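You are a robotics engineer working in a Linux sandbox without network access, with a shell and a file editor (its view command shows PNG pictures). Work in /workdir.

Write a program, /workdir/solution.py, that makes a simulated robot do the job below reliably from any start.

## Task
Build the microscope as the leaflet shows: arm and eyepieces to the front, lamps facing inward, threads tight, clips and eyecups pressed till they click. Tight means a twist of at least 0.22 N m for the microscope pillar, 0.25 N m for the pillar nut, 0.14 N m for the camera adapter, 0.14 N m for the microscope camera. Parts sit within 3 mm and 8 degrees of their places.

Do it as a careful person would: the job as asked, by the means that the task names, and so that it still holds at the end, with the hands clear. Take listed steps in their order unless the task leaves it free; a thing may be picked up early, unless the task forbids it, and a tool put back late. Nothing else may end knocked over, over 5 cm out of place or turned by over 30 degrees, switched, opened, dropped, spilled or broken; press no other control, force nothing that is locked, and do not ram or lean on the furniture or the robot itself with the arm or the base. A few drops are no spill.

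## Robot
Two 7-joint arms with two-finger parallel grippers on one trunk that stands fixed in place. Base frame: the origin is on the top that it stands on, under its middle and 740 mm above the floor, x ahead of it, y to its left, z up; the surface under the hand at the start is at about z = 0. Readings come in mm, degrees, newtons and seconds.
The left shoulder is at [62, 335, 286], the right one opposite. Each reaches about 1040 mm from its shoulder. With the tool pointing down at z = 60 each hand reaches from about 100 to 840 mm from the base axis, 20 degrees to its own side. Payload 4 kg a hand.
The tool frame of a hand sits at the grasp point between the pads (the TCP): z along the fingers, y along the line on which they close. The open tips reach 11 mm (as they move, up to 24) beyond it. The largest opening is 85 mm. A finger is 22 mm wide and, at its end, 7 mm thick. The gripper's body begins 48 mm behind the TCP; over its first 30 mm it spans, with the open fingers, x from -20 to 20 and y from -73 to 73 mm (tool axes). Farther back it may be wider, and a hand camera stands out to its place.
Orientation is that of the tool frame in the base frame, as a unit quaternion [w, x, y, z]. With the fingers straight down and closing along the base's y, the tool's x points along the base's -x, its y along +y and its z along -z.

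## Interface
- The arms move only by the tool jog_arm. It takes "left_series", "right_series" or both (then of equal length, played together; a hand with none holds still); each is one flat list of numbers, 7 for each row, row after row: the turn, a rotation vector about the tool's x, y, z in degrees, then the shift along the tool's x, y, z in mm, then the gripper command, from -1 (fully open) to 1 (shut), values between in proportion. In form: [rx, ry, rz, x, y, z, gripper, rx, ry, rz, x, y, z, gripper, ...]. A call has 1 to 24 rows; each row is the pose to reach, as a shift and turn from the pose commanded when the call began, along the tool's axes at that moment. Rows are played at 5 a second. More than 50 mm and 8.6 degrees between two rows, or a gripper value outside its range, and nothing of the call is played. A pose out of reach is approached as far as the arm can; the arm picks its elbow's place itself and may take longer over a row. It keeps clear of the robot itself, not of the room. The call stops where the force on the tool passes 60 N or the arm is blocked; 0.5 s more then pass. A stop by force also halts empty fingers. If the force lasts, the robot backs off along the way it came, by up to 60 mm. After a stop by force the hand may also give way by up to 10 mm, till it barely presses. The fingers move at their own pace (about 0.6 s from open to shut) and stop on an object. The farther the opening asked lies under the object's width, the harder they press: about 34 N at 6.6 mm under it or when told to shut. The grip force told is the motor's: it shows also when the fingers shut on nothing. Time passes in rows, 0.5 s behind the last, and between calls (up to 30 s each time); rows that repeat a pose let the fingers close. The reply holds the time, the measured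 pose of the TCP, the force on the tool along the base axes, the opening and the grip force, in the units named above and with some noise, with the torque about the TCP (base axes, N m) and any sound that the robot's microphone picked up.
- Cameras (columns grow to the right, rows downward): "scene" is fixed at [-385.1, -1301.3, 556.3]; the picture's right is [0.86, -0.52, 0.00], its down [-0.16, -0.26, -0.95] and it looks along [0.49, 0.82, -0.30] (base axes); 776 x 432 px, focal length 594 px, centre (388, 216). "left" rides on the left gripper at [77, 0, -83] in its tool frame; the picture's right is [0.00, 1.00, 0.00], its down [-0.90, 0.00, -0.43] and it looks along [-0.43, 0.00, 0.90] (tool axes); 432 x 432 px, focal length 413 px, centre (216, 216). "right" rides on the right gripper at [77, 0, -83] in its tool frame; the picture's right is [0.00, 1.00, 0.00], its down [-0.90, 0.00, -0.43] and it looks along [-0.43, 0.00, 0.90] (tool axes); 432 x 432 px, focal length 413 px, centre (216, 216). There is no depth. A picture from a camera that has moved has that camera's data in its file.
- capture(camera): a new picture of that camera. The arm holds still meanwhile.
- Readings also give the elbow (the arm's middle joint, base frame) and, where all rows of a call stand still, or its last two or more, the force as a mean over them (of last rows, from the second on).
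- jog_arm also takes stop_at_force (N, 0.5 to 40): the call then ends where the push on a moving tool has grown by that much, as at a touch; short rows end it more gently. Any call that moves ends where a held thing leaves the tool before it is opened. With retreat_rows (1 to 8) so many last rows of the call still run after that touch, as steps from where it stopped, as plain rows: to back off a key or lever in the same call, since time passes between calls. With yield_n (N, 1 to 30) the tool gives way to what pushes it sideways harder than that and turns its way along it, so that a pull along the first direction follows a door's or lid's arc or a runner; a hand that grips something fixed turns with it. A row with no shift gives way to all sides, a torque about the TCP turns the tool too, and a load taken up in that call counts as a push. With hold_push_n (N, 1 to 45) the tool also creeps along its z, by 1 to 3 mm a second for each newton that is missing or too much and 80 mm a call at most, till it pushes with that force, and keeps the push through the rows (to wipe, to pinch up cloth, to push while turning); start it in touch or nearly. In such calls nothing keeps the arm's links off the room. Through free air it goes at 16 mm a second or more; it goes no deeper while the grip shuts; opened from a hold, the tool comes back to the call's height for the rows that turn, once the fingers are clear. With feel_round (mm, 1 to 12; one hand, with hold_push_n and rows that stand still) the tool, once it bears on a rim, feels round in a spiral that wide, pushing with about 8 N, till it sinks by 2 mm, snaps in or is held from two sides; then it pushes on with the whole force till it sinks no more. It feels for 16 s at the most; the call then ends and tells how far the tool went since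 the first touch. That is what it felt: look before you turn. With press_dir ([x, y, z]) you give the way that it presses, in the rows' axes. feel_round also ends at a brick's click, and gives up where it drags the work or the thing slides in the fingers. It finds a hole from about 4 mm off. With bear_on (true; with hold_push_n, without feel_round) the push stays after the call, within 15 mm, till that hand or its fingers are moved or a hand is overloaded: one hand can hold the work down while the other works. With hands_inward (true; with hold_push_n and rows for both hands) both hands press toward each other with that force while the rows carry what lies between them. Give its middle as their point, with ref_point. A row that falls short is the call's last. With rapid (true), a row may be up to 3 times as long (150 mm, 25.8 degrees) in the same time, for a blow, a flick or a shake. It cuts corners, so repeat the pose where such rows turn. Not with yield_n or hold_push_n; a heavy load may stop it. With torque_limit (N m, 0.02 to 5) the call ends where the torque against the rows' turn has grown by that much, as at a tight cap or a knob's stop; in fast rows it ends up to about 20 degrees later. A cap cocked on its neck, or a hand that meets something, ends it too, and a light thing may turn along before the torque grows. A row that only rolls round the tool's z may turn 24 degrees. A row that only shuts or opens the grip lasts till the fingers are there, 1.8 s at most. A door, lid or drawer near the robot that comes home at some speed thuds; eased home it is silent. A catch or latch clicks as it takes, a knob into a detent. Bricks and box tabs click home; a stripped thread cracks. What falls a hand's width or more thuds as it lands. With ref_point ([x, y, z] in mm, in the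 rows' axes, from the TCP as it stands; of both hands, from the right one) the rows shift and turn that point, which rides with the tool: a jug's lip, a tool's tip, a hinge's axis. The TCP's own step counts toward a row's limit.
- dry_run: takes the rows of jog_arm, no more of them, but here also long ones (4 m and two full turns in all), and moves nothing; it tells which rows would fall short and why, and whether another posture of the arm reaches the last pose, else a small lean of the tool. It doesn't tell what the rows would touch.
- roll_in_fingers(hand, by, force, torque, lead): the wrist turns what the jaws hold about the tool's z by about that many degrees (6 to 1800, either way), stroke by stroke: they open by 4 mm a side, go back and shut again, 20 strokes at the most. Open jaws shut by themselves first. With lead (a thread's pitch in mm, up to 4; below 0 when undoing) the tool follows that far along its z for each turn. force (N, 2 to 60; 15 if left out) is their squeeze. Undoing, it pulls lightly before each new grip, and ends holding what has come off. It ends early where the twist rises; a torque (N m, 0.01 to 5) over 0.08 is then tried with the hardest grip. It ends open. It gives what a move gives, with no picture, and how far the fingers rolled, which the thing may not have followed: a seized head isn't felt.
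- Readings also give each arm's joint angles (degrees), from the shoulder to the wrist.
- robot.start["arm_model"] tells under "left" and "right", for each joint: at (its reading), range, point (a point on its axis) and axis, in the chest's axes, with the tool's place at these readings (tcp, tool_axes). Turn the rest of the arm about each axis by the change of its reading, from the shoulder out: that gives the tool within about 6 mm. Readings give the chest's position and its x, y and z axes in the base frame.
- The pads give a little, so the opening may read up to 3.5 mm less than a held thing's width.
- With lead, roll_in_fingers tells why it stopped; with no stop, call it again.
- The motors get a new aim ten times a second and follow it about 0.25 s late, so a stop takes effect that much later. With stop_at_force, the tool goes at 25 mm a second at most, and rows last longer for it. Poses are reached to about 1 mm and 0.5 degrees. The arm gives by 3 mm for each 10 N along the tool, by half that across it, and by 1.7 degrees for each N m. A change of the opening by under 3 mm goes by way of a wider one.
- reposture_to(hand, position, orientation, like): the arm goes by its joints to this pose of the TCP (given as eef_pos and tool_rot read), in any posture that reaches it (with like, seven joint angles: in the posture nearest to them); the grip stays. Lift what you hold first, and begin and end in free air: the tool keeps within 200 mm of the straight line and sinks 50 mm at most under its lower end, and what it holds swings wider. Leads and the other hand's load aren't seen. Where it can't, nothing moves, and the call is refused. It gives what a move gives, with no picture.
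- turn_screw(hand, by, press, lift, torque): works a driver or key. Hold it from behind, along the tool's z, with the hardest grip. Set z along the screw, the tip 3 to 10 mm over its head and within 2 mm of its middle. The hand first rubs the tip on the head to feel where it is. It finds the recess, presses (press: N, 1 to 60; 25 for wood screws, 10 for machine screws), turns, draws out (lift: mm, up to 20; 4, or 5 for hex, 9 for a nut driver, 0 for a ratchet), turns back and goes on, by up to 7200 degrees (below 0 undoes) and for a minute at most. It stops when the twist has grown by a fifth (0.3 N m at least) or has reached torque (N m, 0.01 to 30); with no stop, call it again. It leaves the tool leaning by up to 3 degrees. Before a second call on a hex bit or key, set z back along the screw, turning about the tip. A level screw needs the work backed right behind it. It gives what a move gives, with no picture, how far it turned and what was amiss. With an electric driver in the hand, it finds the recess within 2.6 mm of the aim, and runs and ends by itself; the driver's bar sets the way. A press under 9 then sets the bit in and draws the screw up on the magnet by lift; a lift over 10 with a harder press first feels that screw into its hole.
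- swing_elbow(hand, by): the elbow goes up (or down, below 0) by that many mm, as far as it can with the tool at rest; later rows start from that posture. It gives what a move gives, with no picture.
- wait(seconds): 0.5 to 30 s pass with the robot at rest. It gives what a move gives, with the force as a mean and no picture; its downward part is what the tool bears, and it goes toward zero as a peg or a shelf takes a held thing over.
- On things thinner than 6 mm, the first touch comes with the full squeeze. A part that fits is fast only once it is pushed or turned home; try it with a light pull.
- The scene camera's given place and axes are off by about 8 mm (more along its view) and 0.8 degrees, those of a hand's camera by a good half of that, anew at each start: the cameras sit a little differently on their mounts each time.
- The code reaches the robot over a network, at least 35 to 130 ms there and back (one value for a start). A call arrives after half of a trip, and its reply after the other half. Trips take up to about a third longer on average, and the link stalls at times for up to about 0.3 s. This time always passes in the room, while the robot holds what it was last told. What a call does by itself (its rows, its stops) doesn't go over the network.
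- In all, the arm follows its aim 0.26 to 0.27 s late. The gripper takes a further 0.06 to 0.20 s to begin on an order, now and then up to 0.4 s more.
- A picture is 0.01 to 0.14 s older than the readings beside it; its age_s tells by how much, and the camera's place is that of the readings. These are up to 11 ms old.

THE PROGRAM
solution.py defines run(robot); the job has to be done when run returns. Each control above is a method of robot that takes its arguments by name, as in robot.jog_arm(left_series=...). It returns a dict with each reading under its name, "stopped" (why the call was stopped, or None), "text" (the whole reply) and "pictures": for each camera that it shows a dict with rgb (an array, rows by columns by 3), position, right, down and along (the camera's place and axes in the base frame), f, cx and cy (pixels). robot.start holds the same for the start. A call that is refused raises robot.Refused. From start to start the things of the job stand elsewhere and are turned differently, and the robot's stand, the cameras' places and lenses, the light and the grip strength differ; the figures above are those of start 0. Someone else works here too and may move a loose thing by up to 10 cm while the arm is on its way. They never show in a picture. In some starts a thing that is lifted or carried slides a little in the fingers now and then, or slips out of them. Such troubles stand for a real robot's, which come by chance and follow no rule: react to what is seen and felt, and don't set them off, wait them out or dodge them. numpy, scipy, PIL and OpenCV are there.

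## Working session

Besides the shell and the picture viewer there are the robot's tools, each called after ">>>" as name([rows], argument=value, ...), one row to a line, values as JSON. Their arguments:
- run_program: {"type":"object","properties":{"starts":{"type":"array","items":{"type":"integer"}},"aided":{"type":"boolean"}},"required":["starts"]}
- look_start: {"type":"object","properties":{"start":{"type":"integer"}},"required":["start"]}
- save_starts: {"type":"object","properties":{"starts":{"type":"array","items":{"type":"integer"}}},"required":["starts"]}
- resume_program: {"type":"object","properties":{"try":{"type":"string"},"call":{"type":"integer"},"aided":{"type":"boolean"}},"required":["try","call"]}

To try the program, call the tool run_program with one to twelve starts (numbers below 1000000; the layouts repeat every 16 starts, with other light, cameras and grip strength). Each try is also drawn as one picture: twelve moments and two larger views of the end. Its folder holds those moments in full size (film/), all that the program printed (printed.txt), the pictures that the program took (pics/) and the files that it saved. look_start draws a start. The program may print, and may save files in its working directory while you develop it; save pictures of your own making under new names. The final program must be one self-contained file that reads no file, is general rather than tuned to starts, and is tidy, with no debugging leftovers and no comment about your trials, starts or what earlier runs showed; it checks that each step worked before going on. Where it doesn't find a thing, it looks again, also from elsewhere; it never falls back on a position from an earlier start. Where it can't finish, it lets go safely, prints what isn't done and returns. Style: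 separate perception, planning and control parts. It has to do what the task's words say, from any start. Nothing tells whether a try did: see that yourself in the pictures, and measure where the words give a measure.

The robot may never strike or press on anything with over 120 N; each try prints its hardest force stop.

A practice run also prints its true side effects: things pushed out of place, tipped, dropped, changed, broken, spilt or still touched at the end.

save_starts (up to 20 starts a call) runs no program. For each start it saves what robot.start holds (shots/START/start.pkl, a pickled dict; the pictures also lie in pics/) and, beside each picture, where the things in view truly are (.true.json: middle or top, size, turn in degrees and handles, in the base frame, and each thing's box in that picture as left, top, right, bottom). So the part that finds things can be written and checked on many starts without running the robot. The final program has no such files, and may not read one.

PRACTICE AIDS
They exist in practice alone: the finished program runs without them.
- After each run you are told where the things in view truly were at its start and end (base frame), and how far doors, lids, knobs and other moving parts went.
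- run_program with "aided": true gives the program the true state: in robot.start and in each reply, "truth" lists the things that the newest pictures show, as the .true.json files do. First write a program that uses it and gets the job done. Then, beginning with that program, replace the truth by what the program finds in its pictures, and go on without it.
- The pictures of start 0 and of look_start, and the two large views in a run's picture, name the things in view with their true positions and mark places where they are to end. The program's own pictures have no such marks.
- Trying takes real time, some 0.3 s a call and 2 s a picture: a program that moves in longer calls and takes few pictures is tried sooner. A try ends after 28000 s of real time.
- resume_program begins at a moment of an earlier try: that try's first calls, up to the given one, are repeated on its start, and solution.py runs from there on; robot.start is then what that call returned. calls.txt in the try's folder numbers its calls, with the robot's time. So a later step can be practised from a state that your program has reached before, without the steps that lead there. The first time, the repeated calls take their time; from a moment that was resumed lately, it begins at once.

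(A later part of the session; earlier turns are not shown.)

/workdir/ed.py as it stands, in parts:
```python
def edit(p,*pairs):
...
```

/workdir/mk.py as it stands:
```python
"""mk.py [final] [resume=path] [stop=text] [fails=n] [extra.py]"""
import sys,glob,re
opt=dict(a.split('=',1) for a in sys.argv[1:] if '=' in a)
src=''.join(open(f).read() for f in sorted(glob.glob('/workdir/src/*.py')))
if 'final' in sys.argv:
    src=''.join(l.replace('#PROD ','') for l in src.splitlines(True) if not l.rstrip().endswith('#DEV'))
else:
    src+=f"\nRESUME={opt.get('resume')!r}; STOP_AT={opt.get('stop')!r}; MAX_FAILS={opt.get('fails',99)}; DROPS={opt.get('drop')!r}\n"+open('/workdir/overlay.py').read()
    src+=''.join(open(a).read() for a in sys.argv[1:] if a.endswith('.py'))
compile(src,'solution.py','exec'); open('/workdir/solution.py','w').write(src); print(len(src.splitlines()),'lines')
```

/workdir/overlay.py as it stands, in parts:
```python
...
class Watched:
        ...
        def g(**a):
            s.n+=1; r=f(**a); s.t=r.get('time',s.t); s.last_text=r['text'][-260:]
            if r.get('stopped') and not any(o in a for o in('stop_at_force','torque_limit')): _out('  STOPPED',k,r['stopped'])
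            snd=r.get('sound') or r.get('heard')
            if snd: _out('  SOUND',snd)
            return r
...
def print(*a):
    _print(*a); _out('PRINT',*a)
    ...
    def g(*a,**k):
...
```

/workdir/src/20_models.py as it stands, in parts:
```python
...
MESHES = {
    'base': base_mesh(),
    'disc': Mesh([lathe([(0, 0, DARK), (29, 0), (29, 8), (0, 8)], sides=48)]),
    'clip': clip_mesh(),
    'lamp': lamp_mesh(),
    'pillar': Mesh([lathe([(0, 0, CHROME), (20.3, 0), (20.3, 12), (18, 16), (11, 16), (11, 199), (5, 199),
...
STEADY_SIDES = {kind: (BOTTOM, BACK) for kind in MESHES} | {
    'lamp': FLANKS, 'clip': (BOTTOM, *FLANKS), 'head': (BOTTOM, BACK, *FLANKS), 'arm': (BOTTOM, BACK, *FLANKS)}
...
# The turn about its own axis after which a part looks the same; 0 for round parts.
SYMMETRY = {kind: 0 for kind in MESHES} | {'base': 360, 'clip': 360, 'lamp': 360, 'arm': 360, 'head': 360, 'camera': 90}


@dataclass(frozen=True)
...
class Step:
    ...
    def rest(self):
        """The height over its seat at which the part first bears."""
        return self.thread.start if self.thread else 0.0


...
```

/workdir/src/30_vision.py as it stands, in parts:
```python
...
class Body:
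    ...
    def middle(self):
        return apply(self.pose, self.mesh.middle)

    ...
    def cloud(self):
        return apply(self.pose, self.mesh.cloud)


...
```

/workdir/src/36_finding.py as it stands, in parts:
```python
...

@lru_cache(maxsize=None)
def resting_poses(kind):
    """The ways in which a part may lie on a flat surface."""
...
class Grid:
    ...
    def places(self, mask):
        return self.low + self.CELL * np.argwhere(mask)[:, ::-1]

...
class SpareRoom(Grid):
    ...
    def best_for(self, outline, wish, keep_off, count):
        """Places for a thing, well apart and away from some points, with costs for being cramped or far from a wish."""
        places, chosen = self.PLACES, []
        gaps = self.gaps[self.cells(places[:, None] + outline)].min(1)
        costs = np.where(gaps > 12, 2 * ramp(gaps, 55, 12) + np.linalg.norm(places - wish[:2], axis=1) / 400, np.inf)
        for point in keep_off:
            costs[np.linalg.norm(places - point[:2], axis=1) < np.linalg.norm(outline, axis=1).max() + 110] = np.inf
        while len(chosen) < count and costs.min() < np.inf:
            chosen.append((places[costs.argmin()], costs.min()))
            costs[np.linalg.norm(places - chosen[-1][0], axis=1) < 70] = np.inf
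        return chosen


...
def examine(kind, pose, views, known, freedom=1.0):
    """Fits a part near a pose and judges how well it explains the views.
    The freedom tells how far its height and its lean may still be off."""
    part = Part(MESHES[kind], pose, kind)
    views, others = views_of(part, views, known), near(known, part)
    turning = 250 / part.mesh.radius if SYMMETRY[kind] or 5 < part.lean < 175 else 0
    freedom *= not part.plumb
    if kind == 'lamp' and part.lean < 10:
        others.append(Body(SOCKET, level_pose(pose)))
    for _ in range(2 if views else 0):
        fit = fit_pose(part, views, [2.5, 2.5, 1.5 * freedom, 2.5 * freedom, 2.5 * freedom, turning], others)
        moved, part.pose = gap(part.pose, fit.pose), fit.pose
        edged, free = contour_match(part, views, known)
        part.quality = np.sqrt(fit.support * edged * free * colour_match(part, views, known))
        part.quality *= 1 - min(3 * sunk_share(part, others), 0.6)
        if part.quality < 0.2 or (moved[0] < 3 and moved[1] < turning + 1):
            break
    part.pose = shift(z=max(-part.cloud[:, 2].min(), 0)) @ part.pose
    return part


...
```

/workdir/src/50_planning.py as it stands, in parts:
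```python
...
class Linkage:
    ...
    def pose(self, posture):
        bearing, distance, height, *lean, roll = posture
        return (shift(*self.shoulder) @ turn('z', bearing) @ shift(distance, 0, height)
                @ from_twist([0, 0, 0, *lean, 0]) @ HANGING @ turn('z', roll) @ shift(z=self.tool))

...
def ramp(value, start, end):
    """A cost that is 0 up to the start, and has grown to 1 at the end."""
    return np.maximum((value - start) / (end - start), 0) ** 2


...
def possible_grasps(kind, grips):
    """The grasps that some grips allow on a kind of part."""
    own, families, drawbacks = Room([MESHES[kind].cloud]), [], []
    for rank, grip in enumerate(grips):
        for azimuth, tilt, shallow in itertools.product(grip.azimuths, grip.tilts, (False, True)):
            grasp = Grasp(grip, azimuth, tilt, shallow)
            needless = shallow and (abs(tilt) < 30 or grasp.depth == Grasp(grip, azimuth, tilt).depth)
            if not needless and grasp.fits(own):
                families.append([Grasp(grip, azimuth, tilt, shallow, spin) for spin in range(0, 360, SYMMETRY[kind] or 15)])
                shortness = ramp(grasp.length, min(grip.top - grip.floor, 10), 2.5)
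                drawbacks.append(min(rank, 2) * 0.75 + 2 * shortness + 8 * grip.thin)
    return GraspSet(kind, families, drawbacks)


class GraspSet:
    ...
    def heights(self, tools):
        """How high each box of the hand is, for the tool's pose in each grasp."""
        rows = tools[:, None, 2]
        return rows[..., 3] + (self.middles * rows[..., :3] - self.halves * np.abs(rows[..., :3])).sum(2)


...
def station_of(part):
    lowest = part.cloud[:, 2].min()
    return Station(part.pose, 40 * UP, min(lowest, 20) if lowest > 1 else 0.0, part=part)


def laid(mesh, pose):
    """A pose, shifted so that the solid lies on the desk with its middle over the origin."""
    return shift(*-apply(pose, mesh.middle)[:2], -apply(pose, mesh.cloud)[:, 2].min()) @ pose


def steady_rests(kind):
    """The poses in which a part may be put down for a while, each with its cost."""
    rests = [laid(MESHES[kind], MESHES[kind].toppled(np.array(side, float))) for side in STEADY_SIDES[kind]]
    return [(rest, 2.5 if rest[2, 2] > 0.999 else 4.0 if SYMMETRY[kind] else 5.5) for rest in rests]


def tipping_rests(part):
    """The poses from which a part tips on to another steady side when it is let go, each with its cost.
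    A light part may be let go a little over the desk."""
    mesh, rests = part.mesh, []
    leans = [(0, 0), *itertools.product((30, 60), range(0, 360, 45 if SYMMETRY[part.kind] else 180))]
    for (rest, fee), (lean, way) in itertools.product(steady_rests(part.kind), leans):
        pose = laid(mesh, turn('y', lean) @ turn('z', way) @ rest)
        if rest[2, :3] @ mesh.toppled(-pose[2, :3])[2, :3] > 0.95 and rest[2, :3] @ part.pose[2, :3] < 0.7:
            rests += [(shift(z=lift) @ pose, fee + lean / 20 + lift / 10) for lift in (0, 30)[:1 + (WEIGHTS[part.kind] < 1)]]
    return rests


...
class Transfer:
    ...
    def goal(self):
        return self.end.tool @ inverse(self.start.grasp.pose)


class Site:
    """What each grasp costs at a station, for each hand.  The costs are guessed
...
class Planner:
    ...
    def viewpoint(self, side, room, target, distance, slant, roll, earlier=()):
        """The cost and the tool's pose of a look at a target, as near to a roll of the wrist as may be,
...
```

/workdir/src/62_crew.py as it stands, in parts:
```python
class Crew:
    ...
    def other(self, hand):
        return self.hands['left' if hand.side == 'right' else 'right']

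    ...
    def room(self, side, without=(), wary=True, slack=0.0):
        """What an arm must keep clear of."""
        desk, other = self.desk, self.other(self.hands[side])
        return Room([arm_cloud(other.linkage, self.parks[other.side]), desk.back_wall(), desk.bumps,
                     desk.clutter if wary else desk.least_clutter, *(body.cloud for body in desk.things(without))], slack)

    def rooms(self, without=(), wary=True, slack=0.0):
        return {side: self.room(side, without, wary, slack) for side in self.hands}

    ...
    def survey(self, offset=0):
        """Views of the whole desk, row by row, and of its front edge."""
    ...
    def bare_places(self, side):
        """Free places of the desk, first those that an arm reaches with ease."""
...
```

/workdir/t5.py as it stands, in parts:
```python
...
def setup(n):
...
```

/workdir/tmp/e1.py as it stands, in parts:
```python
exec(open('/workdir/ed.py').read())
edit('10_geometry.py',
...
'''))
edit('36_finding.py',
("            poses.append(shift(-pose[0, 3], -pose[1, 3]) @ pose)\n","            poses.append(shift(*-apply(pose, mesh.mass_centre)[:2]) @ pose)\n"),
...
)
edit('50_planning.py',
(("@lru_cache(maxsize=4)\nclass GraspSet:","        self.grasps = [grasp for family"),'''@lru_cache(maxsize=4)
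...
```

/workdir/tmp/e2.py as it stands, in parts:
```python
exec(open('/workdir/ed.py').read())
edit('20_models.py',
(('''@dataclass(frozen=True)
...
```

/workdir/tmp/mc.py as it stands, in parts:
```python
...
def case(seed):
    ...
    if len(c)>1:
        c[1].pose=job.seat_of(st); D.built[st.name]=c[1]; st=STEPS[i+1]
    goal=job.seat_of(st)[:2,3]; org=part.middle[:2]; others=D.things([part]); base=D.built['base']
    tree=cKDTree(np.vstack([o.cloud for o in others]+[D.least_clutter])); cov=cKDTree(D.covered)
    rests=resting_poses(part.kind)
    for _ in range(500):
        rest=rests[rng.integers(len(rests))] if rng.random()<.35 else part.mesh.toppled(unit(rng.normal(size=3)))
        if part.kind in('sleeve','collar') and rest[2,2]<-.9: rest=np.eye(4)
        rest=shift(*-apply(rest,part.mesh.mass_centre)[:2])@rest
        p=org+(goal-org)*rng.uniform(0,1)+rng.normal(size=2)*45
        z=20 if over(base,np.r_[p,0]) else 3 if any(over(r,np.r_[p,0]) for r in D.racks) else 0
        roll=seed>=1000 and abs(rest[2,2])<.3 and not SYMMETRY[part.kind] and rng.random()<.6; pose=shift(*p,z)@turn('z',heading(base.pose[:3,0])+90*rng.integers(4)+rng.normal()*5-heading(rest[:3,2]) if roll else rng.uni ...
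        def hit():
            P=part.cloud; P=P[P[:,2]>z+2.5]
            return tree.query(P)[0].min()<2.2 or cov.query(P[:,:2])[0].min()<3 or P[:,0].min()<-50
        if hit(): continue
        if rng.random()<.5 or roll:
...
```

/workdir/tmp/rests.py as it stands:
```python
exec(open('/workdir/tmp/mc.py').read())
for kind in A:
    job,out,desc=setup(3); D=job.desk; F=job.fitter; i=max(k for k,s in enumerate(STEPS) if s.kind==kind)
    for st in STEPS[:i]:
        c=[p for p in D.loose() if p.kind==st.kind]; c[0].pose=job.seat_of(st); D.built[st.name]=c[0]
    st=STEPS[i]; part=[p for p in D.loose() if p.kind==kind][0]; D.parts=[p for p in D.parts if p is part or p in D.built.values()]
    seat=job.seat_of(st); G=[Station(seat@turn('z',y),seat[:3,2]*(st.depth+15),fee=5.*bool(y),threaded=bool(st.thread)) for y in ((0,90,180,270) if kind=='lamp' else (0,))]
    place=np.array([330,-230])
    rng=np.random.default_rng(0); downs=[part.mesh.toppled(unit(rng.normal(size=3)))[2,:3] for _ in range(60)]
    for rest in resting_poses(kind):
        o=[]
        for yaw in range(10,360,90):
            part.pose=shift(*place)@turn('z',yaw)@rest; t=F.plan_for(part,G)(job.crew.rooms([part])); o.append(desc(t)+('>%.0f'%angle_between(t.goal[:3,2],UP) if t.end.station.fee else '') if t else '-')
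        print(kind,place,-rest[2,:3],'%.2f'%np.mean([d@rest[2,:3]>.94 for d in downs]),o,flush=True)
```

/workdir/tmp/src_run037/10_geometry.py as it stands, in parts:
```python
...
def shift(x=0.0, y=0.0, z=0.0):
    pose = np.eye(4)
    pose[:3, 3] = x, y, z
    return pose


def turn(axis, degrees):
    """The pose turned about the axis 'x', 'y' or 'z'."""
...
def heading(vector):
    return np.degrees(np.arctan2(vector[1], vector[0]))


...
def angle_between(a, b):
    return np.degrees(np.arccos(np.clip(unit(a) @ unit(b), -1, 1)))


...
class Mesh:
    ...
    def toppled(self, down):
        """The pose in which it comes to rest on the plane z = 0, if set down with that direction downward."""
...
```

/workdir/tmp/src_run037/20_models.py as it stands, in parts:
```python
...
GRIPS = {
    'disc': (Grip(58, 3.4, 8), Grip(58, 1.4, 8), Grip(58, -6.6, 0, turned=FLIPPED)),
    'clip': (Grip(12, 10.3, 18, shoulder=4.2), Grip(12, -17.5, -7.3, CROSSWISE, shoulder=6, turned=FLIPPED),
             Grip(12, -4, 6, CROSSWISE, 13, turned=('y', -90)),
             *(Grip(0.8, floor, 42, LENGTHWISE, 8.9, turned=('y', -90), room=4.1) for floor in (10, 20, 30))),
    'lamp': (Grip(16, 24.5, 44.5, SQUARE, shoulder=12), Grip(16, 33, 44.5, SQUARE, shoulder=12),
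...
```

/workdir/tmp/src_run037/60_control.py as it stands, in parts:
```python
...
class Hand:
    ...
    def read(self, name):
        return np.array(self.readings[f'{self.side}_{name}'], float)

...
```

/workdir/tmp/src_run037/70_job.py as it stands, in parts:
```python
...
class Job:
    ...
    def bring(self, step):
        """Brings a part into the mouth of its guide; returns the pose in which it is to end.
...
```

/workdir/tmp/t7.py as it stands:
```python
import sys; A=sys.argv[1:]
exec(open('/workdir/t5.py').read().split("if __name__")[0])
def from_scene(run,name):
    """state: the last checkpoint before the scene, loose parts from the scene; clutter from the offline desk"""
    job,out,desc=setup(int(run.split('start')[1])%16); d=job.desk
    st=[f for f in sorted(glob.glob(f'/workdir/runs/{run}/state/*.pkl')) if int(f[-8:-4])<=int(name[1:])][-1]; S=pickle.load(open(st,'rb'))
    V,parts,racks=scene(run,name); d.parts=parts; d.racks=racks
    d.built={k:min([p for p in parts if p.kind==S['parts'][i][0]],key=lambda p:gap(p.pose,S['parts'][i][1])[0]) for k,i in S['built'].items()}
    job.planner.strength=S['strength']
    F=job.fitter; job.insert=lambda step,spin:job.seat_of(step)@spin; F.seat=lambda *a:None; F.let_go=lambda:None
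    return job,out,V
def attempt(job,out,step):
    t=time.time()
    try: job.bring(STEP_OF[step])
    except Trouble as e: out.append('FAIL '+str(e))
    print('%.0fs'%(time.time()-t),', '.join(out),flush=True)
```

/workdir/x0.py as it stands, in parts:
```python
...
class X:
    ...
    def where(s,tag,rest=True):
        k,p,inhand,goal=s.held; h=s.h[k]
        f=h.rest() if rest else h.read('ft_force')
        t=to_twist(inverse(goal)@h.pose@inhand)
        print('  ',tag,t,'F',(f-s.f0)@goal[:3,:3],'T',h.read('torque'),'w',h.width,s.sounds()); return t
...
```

View /workdir/tmp/a.png

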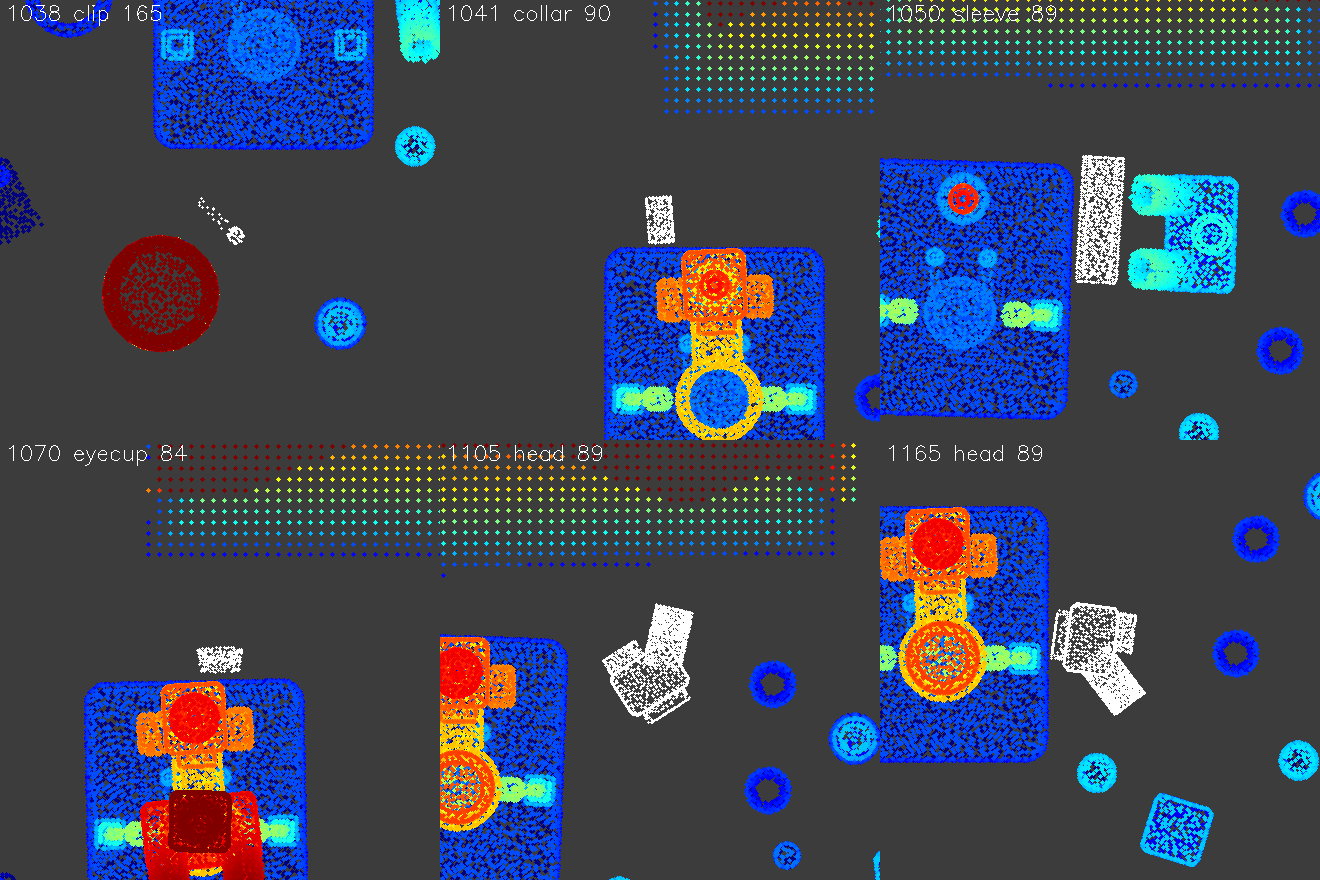

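```bash
cd /workdir && cat > tmp/q.py <<'E'
exec(open('/workdir/tmp/mc.py').read())
job,out,st,part,n=case(1110); F=job.fitter
t0=F.take
def take(t):
    print(t.start.station.pose[2],t.start.station.floor,t.start.station.part.lean,'->',t.goal[2],t.end.station.fee,t.cost); t0(t)
F.take=take
for k in range(3):
    try: job.bring(st); break
    except Trouble as e:
        job.desk.parts.append(part); part.pose=shift(*part.middle[:2])@turn('z',1110*37)@laid(part.mesh,part.mesh.toppled(-part.pose[2,:3])); print(part.pose[2])
G=possible_grasps('relay',GRIPS['relay']); s=Site(job.planner,G,station_of(part),job.crew.rooms([part]))
H=G.heights(s.tools)
for f in range(len(G.drawbacks)):
    a,b=G.bounds[f:f+2]; g=G.grasps[a]; k=a+H[a:b,:4].min(1).argmax(); print(GRIPS['relay'].index(g.grip),g.tilt,g.shallow,'%.2f %.1f'%(H[k,:4].min(),H[k,4:].min()),s.table[:,f])
E
OMP_NUM_THREADS=1 timeout 100 python3 tmp/q.py | grep -v " -[1-9][0-9]* \(True\|False\)"
```

```text
[-0.  0. -1. 26.] 0.0 180.0 -> [ 0.26 -0.83 -0.5  20.8 ] 7.535304100732815 11.508944485234638
[ 0.26 -0.97  0.    9.96]
[ 0.26 -0.97  0.    9.96] 0.0 90.0 -> [ 0.34 -0.94  0.    9.96] 5.507576009724289 10.293306553295732
[ 0.42 -0.91  0.    9.96]
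[ 0.42 -0.91  0.    9.96] 0.0 90.0 -> [ 0.57 -0.82  0.    9.96] 5.516236964613199 9.265841969816762
[ 0.57 -0.82 -0.    9.96]
0 0 False -2.48 -48.8 [inf inf]
0 15 False -5.84 -24.9 [inf inf]
0 25 False -7.27 -7.3 [inf inf]
0 35 False -8.10 9.0 [inf inf]
0 35 True 0.51 17.6 [2.84  inf]
0 45 False -7.02 15.5 [inf inf]
0 45 True 0.51 23.0 [2.14  inf]
0 55 False -4.09 23.0 [inf inf]
0 55 True 0.51 27.6 [1.59  inf]
0 70 False 0.51 32.9 [1.45  inf]
0 90 False 0.51 36.2 [inf inf]
1 0 False -2.48 -48.8 [inf inf]
1 15 False -5.84 -24.9 [inf inf]
1 25 False -7.27 -7.3 [inf inf]
1 35 False -8.10 9.0 [inf inf]
1 35 True 0.51 17.6 [2.81  inf]
1 45 False -7.02 15.5 [inf inf]
1 45 True 0.51 23.0 [2.11  inf]
1 55 False -4.09 23.0 [inf inf]
1 55 True 0.51 27.6 [1.57  inf]
1 70 False 0.51 32.9 [1.73  inf]
1 90 False 0.51 36.2 [inf inf]
2 0 False -2.48 -48.8 [inf inf]
2 15 False -5.84 -24.9 [inf inf]
2 25 False -7.27 -7.3 [inf inf]
2 35 False -8.10 9.0 [inf inf]
2 35 True 0.51 17.6 [inf inf]
2 45 False -7.02 15.5 [inf inf]
2 45 True 0.51 23.0 [inf inf]
2 55 False -4.09 23.0 [inf inf]
2 55 True 0.51 27.6 [inf inf]
2 70 False 0.51 32.9 [inf inf]
2 90 False 0.51 36.2 [inf inf]
3 0 False 4.02 41.6 [1.17  inf]
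3 0 False 4.02 41.6 [2.12 2.09]
```

```bash
cd /workdir && cat > tmp/e.py <<'E'
exec(open('/workdir/ed.py').read())
edit('36_finding.py',
("@lru_cache(maxsize=None)\ndef resting_poses(kind):",
'''def despun(kind, pose):
    """A round part's pose, turned a little about its axis so that the fingers can close level on it as it lies."""
    if SYMMETRY[kind] or abs(pose[2, 2]) > 0.9:
        return pose
    return pose @ turn('z', (heading(pose[2]) + SPIN / 2) % SPIN - SPIN / 2)


@lru_cache(maxsize=None)
def resting_poses(kind):'''),
("    part.pose = shift(z=max(-part.cloud[:, 2].min(), 0)) @ part.pose\n    return part","    part.pose = shift(z=max(-part.cloud[:, 2].min(), 0)) @ despun(kind, part.pose)\n    return part"))
edit('20_models.py',("'head': 360, 'camera': 90}\n","'head': 360, 'camera': 90}\nSPIN = 15       # degrees between the grasps on a round part\n"))
edit('50_planning.py',("SYMMETRY[kind] or 15","SYMMETRY[kind] or SPIN"),
("    rests = [laid(MESHES[kind], MESHES[kind].toppled(np.array(side, float))) for side in STEADY_SIDES[kind]]\n",
"    mesh = MESHES[kind]\n    rests = [laid(mesh, despun(kind, mesh.toppled(np.array(side, float)))) for side in STEADY_SIDES[kind]]\n"),
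("        if rest[2, :3] @ mesh.toppled(-pose[2, :3])[2, :3] > 0.95 and rest[2, :3] @ part.pose[2, :3] < 0.7:",
"        if lie_alike(part.kind, rest, mesh.toppled(-pose[2, :3])) and not lie_alike(part.kind, rest, part.pose):"),
("def tipping_rests(part):",'''def lie_alike(kind, pose, other):
    """Whether a part has the same side up in two poses."""
    return angle_between(pose[2, :3], other[2, :3]) < 25 if SYMMETRY[kind] == 360 else abs(pose[2, 2] - other[2, 2]) < 0.4


def tipping_rests(part):'''),
("range(0, 360, 45 if SYMMETRY[part.kind] else 180))]","range(0, 360, 45 if SYMMETRY[part.kind] else 180))]"))
E
python3 tmp/e.py; sed -i 's/laid(part.mesh,part.mesh.toppled(-part.pose\[2,:3\]))/laid(part.mesh,despun(part.kind,part.mesh.toppled(-part.pose[2,:3])))/; s/        rest=shift(\*-apply(rest,part.mesh.mass_centre)\[:2\])@rest/        rest=despun(part.kind,shift(*-apply(rest,part.mesh.mass_centre)[:2])@rest)/' tmp/mc.py; sed -i 's/@rest; t=F/@despun(kind,rest); t=F/' tmp/rests.py
cat > tmp/q.py <<'E'
exec(open('/workdir/tmp/t7.py').read())
job,out,V=from_scene('037_start91','s0508'); attempt(job,out,'second clip')
E
(OMP_NUM_THREADS=1 timeout 330 python3 tmp/q.py > tmp/mca.txt 2>&1 &  OMP_NUM_THREADS=1 timeout 330 python3 tmp/mc.py s 1110 184 1041 1070 > tmp/mcb.txt 2>&1; wait); cat tmp/mca.txt tmp/mcb.txt
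```

```text
7s !C, !C, !C, clip* R4:55/14.0>(293,211), FAIL no hand can bring the clip to its place from where it lay
1110 L11 relay (372,-234,13) lean 180: 3s rela* L2:-45/15.7>(323,244), rela* R0:70/3.1
184 L5 relay (322,-480,9) lean 89: 2s rela* R3:0/12.9>(287,-111), rela* L0:-70/3.6
1041 L14 collar (416,-270,18) lean 90: 3s !C, !C, !C, !C, !C, !C, FAIL
1070 L2 eyecup (464,-29,17) lean 84: 7s !C, !C, !C, !C, !C, !C, FAIL
```

```bash
cd /workdir && cat > tmp/q.py <<'E'
exec(open('/workdir/tmp/t7.py').read())
for n in (13,12,8,5):
    job,out,desc=setup(n); C=job.crew; D=job.desk
    t=time.time(); print(n,[[tuple(p[:2]) for p in C.bare_places(s)] for s in ('left','right')],time.time()-t)
    def look_at(target,distance,slant,roll,sides=None,earlier=()):
        c,p=C.planner.viewpoint(sides[0],C.room(sides[0]),np.array(target,float),distance,slant,roll,earlier); return ['%.1f'%c]
    C.look_at=look_at
    for o in (0,80,-50): print(' ',' '.join(C.survey(o)))
D.parts=[]; D.clutter=np.zeros((0,3))
for o in (0,): print(' '.join(C.survey(o)))
E
(OMP_NUM_THREADS=1 timeout 400 python3 t5.py 0 1 2 3 4 5 6 7 > tmp/t5a.txt 2>&1 &  (OMP_NUM_THREADS=1 timeout 100 python3 tmp/q.py | sed 's/np.float64//g'; OMP_NUM_THREADS=1 timeout 400 python3 t5.py 8 9 10 11 12 13 14 15 > tmp/t5b.txt 2>&1); wait); cat tmp/t5a.txt tmp/t5b.txt | sed 's/, [a-z]* [LR][0-9]:[-0-9]*\/[1-4]\.[0-9],/,/g; s/, [a-z]* [LR][0-9]:[-0-9]*\/[1-4]\.[0-9],/,/g'
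```

```text
13 [[((90.0), (-110.0)), ((120.0), (-95.0)), ((105.0), (-80.0)), ((135.0), (-110.0))], [((90.0), (130.0)), ((105.0), (160.0)), ((90.0), (175.0)), ((105.0), (-80.0))]] 0.3211493492126465
  0.2 1.0 0.1 0.1 0.0 0.0 0.0 0.0 0.0 0.0 0.0 1.8 1.2 1.2 0.0 0.0 0.0 0.0 1.3 0.1 0.0 0.2 0.0 0.8
  0.0 2.0 0.1 0.1 0.0 0.0 0.0 0.0 0.0 0.2 0.8 0.2 0.4 2.0 0.0 0.0 0.0 0.0 2.1 0.1 0.0 0.1 0.1 0.8
  0.5 0.5 0.1 0.1 0.8 0.0 0.0 0.0 0.1 0.0 0.0 0.2 0.0 0.1 0.0 0.0 0.1 0.0 0.1 0.1 0.0 0.0 0.1 0.6
12 [[((135.0), (-80.0)), ((150.0), (-65.0)), ((555.0), (340.0)), ((540.0), (190.0))], [((90.0), (145.0)), ((285.0), (-440.0)), ((270.0), (-440.0)), ((255.0), (-440.0))]] 0.8404974937438965
  0.2 0.0 0.1 0.1 0.0 0.0 0.0 0.0 1.1 0.0 0.2 0.0 0.0 2.1 0.0 0.0 0.0 0.0 1.3 1.3 0.0 0.2 0.0 0.8
  0.0 0.0 0.1 2.1 0.0 0.0 0.0 0.2 2.0 0.2 2.8 0.4 0.4 2.0 0.0 0.2 0.0 0.0 2.1 2.1 0.0 0.1 0.1 0.9
  0.5 0.0 0.1 0.1 0.0 0.0 0.0 0.0 0.1 0.0 0.2 0.0 2.0 2.1 0.0 0.2 0.1 0.0 0.1 0.1 0.0 0.0 0.1 0.6
8 [[((330.0), (-260.0)), ((375.0), (-260.0)), ((90.0), (-140.0)), ((105.0), (-95.0))], [((105.0), (-725.0)), ((375.0), (-260.0)), ((330.0), (-260.0)), ((150.0), (-770.0))]] 0.25933313369750977
  0.2 2.0 1.3 1.2 1.2 0.0 0.0 0.0 0.0 0.0 0.0 0.0 2.0 2.1 0.0 0.0 0.0 0.0 0.1 0.1 0.0 0.2 0.0 0.8
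  0.2 2.0 2.1 2.1 0.5 0.0 0.0 0.0 0.0 0.2 0.8 0.2 2.6 2.0 2.0 0.0 0.0 0.0 2.1 2.1 0.0 0.1 0.1 0.8
  0.5 0.5 0.1 0.1 2.0 0.0 0.0 0.0 0.1 0.0 0.0 0.0 2.0 2.1 0.0 0.0 0.1 0.0 0.1 0.1 0.0 0.0 0.1 0.6
5 [[((120.0), (85.0)), ((105.0), (100.0)), ((90.0), (100.0)), ((285.0), (-110.0))], [((135.0), (-770.0)), ((195.0), (-755.0)), ((180.0), (-770.0)), ((210.0), (-770.0))]] 0.23940658569335938
  0.2 0.2 0.1 0.1 0.0 0.0 0.0 0.0 0.0 0.0 0.0 0.0 2.0 2.1 0.0 0.0 0.5 0.0 2.1 2.1 0.0 0.2 0.0 0.8
  0.0 0.0 0.1 0.1 0.0 0.0 0.0 0.0 0.0 0.2 1.1 0.2 2.6 0.0 0.0 0.0 0.0 0.0 2.1 2.1 0.0 0.1 0.1 0.8
  0.5 0.2 0.1 0.1 0.0 0.0 0.0 0.0 0.1 0.0 0.0 0.0 0.0 2.1 0.0 0.0 0.1 0.0 2.1 0.1 0.0 0.0 0.1 0.6
0.2 0.0 0.1 0.1 0.0 0.0 0.0 0.0 0.0 0.0 0.0 0.0 0.0 0.1 0.0 0.0 0.0 0.0 0.1 0.1 0.0 0.2 0.0 0.8
0 32s disc R0:0/1.4, lamp* R2:90/11.8>(553,72), lamp* L0:-45/4.4, !C, [pillar L:45/2.0], nut L0:0/2.3, [us arm R0:55/2.6], adap R0:25/6.6>(195,-185), came R0:35/5.3>(330,-470), eyec R0:0/1.6, [camera R0:0/0.7], !C, !C, !C, [us arm NONE]
1 32s disc L0:0/1.4, lamp R0:35/2.7, slee R0:70/8.5>(270,55), !C, !C, [pillar L:-55/5.2], nut R0:0/1.4, [us arm R0:55/1.9], adap R0:0/1.4, eyec R0:25/2.6, [camera R0:0/0.7], !C, !C, !C, [us arm NONE]
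2 29s disc R0:0/1.4, lamp L0:15/2.0, arm L0:0/5.3>(141,-43), [pillar L:45/1.9], nut R0:0/1.6, [us arm R0:55/2.4], adap R0:0/1.9, eyec L0:0/1.5, [camera R0:0/0.7], !C, !C, !C, [us arm NONE]
3 27s disc R0:45/2.9, lamp R0:15/1.8, arm R0:0/5.0>(548,-266), [pillar R:45/1.9], nut L0:-15/6.2>(495,-245), [us arm R0:70/2.2], adap R0:0/1.4, eyec R0:0/1.7, [camera R0:0/0.7], !C, !C, !C, [us arm NONE]
4 27s disc R0:0/2.2, lamp R1:0/4.0, arm L0:0/4.8>(171,-118), [pillar R:45/1.5], nut L0:0/5.7>(420,-125), [us arm R0:55/1.9], adap R0:0/1.4, eyec R0:25/2.4, [camera R0:0/0.7], !C, !C, !C, [us arm NONE]
5 31s disc R0:0/2.0, clip* R0:15/2.1, !C, !C, !C, [pillar NONE], nut L0:25/7.5>(135,25), [us arm R0:55/1.9], adap R0:0/1.4, eyec R0:35/2.7, [camera R0:0/0.7], !C, !C, !C, [us arm NONE]
6 34s disc R0:0/1.4, lamp L0:15/2.0, arm R0:0/4.7>(141,175), [pillar L:45/2.5], nut R0:0/1.4, [us arm R0:55/2.4], adap L0:0/2.4, came L0:-35/7.6>(345,-350), eyec L0:0/1.5, [camera R0:0/0.7], !C, !C, !C, [us arm NONE]
7 32s disc R0:45/2.9, clip* L0:-90/13.2>(96,58), clip* L0:-45/6.3, arm L0:0/5.3>(261,-161), [pillar R:45/1.5], nut R0:0/1.4, [us arm R0:70/2.0], adap R0:25/7.0>(255,-140), eyep R0:15/2.1, [camera R0:0/0.7], !C, !C, !C, [us arm NONE]
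8 27s disc R0:45/2.9, clip* L0:35/14.4>(316,-231), clip* R0:0/1.6, arm R0:15/4.9>(308,-260), [pillar R:45/2.1], nut R0:25/6.4>(405,-245), [us arm R0:70/2.2], adap R0:0/1.4, eyec R0:0/2.0, [camera R0:0/0.7], !C, !C, !C, [us arm NONE]
9 38s disc L0:0/1.8, lamp* L0:-70/5.5, !C, !C, !C, [pillar NONE], nut L0:0/1.4, [us arm R0:55/2.1], adap R0:0/1.4, eyec R0:35/3.7, [camera R0:0/0.7], !C, !C, !C, [us arm NONE]
10 28s disc R0:0/2.9, lamp* R2:90/20.1>(144,49), lamp* R0:35/12.7@, slee R0:0/4.8>(585,-35), [pillar L:-55/4.2], nut R0:0/1.4, [us arm R0:55/1.9], adap R0:0/1.4, eyec R0:25/2.4, [camera R0:0/0.7], !C, !C, !C, [us arm NONE]
11 28s disc L0:45/2.9, lamp L0:15/2.0, pill R0:-25/6.9>(270,159), arm R0:0/4.6>(306,228), [pillar L:45/1.9], nut L0:0/1.5, [us arm R0:55/2.4], adap R0:0/1.4, eyec L0:0/1.5, [camera R0:0/0.7], !C, !C, !C, [us arm NONE]
12 34s disc R0:0/1.4, clip* R0:-90/12.2>(96,193), clip* R0:35/5.8, lamp* L1:70/19.0>(568,147), lamp* L0:35/5.1, arm R0:0/5.5>(105,123), [pillar L:45/1.8], nut L0:0/2.4, [us arm R0:55/2.4], adap L0:0/2.4, eyec L0:0/1.6, [camera R0:0/0.7], !C, !C, !C, [us arm NONE]
13 31s disc R0:45/2.9, clip* L5:-90/27.7>(603,-71), clip* R0:45/9.0, lamp* R3:-70/12.9>(132,203), lamp* R0:55/4.3, [pillar R:45/1.6], nut R0:0/1.8, [us arm R1:55/5.4], adap R0:0/1.4, eyec R0:-15/1.9, [camera R0:0/0.7], [us arm R1:55/5.4]
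14 36s disc L0:0/1.4, clip* L0:-45/8.7, arm L0:0/4.2>(533,61), [pillar R:45/1.5], nut L0:25/6.9>(240,-65), [us arm R0:55/1.9], adap R0:25/7.1>(225,-20), eyep R0:25/2.6, [camera R0:0/0.7], !C, !C, !C, [us arm NONE]
15 32s disc R0:0/1.4, lamp L0:15/2.0, !C, !C, !C, [pillar NONE], nut R0:0/1.8, [us arm R0:55/2.4], adap R0:0/1.4, came L0:-15/6.6>(180,-215), eyec L0:0/1.5, [camera R0:0/0.7], !C, !C, !C, [us arm NONE]
```

```bash
cd /workdir && cat src/60_control.py; grep -h "STOPPED" runs/03[567]_*/log.txt | sed 's/[0-9]\+/N/g' | cut -c1-170 | sed 's/^ *N *N *//' | sort | uniq -c
```

```text
# ======================================================================
# Control
# ======================================================================

class Trouble(Exception):
    """Something didn't go as planned."""


class OutOfReach(Trouble):
    """No hand can get at a part."""


class NotFound(Trouble):
    """A search of the whole desk hasn't shown a part."""


def spaced(poses, count):
    return [poses[i] for i in np.unique(np.linspace(0, len(poses) - 1, count).astype(int))]


def paced(poses, stride, swing):
    """Poses along a path, one for each row, that start and end gently."""
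    costs = [max(distance / stride, angle / swing) for distance, angle in map(gap, poses, poses[1:])]
    marks = np.r_[0, np.cumsum(costs)] + 1e-9 * np.arange(len(poses))
    count = int(np.ceil(marks[-1] + (1.2 if marks[-1] > 1 else 0)))
    paces = np.minimum(np.minimum(np.arange(count), np.arange(count)[::-1]) * 0.6 + 0.4, 1)
    places = np.interp(np.cumsum(paces) / paces.sum() * marks[-1], marks, np.arange(len(poses)))
    return [between(poses[i], poses[i + 1], place - i) for place in places for i in [min(int(place), len(poses) - 2)]]


class Hand:
    """An arm with its gripper and its camera."""

    GIVE = np.array([0.15, 0.15, 0.3])      # mm for each N along the tool's axes

    def __init__(self, robot, readings, sounds, side):
        self.robot, self.readings, self.sounds, self.side = robot, readings, sounds, side
        self.linkage = Linkage(robot.start, side)
        self.mount = inverse(self.pose) @ View(robot.start['pictures'][side], side).told
        self.mount_error = np.eye(4)
        self.command = -1.0
        self.came_from = self.pose

    def read(self, name):
        return np.array(self.readings[f'{self.side}_{name}'], float)

    @property
    def pose(self):
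        return make_pose(Rotation.from_quat(np.roll(self.read('tool_rot'), -1)).as_matrix(), self.read('eef_pos'))

    @property
    def width(self):
        return float(self.read('width'))

    @property
    def roll(self):
        return self.read('joint angles')[6] * self.linkage.signs[6]

    def deflection(self, force):
        """How far a force on the tool moves it."""
        axes = self.pose[:3, :3]
        return axes @ (self.GIVE * (force @ axes))

    def call(self, control, **arguments):
        reply = getattr(self.robot, control)(**arguments)
        self.readings.update(reply)
        self.sounds += re.findall('snap|click|pop', str(reply.get('sound') or reply.get('heard') or ''))
        return reply

    def series(self, moves, commands=None):
        """The rows for some moves, with turns that go on past half a turn."""
        values, last = [], np.zeros(3)
        for move, command in zip(moves, commands or itertools.repeat(self.command)):
            offset, rotation = np.split(to_twist(move), 2)
            last = min(rotation, rotation - 360 * unit(rotation), key=lambda vector: np.linalg.norm(vector - last))
            values += [*last, *offset, command]
        return {f'{self.side}_series': [float(value) for value in values]}

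    def play(self, poses, widths=None, **options):
        """Plays a row for each pose, with the fingers at some widths or as they were last aimed.
        Returns why the rows were stopped, or None."""
        origin = self.pose
        commands = [self.aim_fingers(width) for width in widths] if widths else [self.command] * len(poses)
        for first in range(0, len(poses), 23):
            chunk = slice(first, first + 23)
            stopped = self.call('jog_arm', **self.series(inverse(origin) @ poses[chunk], commands[chunk]), **options)['stopped']
            if stopped:
                return stopped
            origin = poses[chunk][-1]
        return None

    def reaches(self, poses):
        """Whether the arm could go through some poses."""
        try:
            return 'fall short' not in self.robot.dry_run(**self.series(inverse(self.pose) @ poses))['text']
        except self.robot.Refused:
            return False

    def follow(self, poses, stride=46.0, **options):
        return self.play(paced(poses, stride, 8.0), **options)

    def glide(self, goal, stride=46.0, **options):
        return self.follow([self.pose, goal], stride, **options)

    def slide(self, vector, stride=46.0, **options):
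        """Moves by a vector given in the base frame."""
        return self.glide(shift(*vector) @ self.pose, stride, **options)

    def twist(self, centre, degrees, pace, **options):
        """Turns clockwise about the upright line through a point."""
        shares = np.linspace(0, 1, int(np.ceil(abs(degrees) / pace)) + 1)[1:]
        return self.play([shift(*centre[:2]) @ turn('z', -degrees * share) @ shift(*-centre[:2]) @ self.pose
                          for share in shares], **options)

    def press(self, direction, force):
        self.play([self.pose] * 4, hold_push_n=force, press_dir=(direction @ self.pose[:3, :3]).tolist())

    def bear_down(self, force):
        """Presses down till the force is reached, also if the fingers first slide along what they hold."""
        for _ in range(4):
            self.press(-UP, force)
            if self.read('ft_force')[2] > 0.85 * force:
                break

    def rest(self):
        """Waits a moment, and returns the mean force on the tool."""
        self.call('wait', seconds=0.5)
        return self.read('mean force')

    def torque_about(self, centre):
        """The torque on the tool about the upright line through a point."""
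        return np.cross(self.pose[:3, 3] - centre, self.read('ft_force'))[2] / 1000 + self.read('torque')[2]

    def settle(self, goal, tolerance=0.4):
        """Trims the pose till it is at the goal."""
        self.rest()
        for _ in range(3):
            distance, angle = gap(self.pose, goal)
            if distance < tolerance and angle < 0.3:
                break
            self.glide(goal)

    def aim_fingers(self, width):
        """Sets the opening that the fingers take during the next move."""
        self.command = float(np.clip(1 - width / 42.5, -1, 1))
        return self.command

    def set_opening(self, width):
        self.aim_fingers(width)
        self.play([self.pose] * 2)
        for _ in range(4):
            before = self.width
            self.rest()
            if abs(self.width - before) < 0.7:
                break

    def look(self):
        for _ in range(4):
            before = self.pose
            self.rest()
            if gap(before, self.pose)[0] < 0.5:
                break
        picture = self.robot.capture(camera=self.side)['pictures'][self.side]
        fingers = Body(Mesh([block(*box, DARK) for box in finger_boxes(self.width)]), self.pose)
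        return View(picture, self.side, self.mount_error, [fingers])

    def reposture(self, goal):
        rotation = np.roll(Rotation.from_matrix(goal[:3, :3]).as_quat(), 1)
        self.call('reposture_to', hand=self.side, position=goal[:3, 3].tolist(), orientation=rotation.tolist(),
                  like=(self.linkage.joints(goal) * self.linkage.signs).tolist())

    @property
    def contorted(self):
        """Whether the arm has got into another kind of posture than the one that the plans count on."""
        return abs(wrap(self.read('joint angles')[0] - self.linkage.joints(self.pose)[0] * self.linkage.signs[0])) > 60

    def raise_elbow(self):
        """Brings the elbow back up if it has swung aside."""
        joints = self.linkage.joints(self.pose)
        if np.linalg.norm(self.read('elbow') - self.linkage.elbow(joints)) > 60:
            self.call('swing_elbow', hand=self.side, by=300)
      1 STOPPED jog_arm stopped in row N (left hand): the arm was blocked (hand on something outside); the commanded pose is now the measured one
      7 STOPPED jog_arm stopped in row N (left hand): the force on the tool passed its limit at N N (the readings are from after the stop); the commanded pose is now the 
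      2 STOPPED jog_arm stopped in row N (left hand): the held thing left the tool; the commanded pose is now the measured one
      4 STOPPED jog_arm stopped in row N (right hand): the arm was blocked (hand on something outside); the commanded pose is now the measured one
      1 STOPPED jog_arm stopped in row N (right hand): the force on the tool passed its limit at N N (the readings are from after the stop); the commanded pose is now t
      1 STOPPED jog_arm stopped in row N (right hand): the force on the tool passed its limit at N N (the readings are from after the stop); the commanded pose is now the
      4 STOPPED jog_arm stopped in row N (right hand): the held thing left the tool; the commanded pose is now the measured one
```

```bash
cd /workdir && cat > tmp/e.py <<'E'
exec(open('/workdir/ed.py').read())
edit('36_finding.py',("        costs = np.where(gaps > 12, 2 * ramp(gaps, 55, 12) + np.linalg.norm(places - wish[:2], axis=1) / 400, np.inf)\n",
"""        costs = 2 * ramp(gaps, 55, 12) + 2 * ramp(places[:, 0], 470, 600) + np.linalg.norm(places - wish[:2], axis=1) / 400
        costs[gaps < 12] = np.inf
"""))
E
python3 tmp/e.py; (UPTO=5 OMP_NUM_THREADS=1 timeout 100 python3 t5.py 13 0 & UPTO=5 OMP_NUM_THREADS=1 timeout 100 python3 t3.py 12 ; wait); python3 mk.py fails=9; cp -r src tmp/src_run038
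```

```text
13 9s disc R0:45/2.9, clip R0:15/2.5, clip* L5:-90/28.6>(126,-76), clip* L0:35/11.5>(150,-114), clip* R0:15/2.1, lamp R0:15/1.9, lamp* R3:-70/12.9>(132,203), lamp* R0:55/4.3
0 6s disc R0:0/1.4, clip R0:0/1.4, clip R0:0/1.4, lamp R0:15/2.1, lamp* R2:90/12.0>(234,60), lamp* L0:-45/5.1
12 35s [] 2 16243 clip 0.69 L93 z6.9 (241,85) | lamp 0.53 L92 z11.7 (414,299)
3382 lines
/workdir/src/36_finding.py:84: RuntimeWarning: overflow encountered in multiply
  return self.CELL * cv2.distanceTransform(np.uint8(~mask), cv2.DIST_L2, 5)
```

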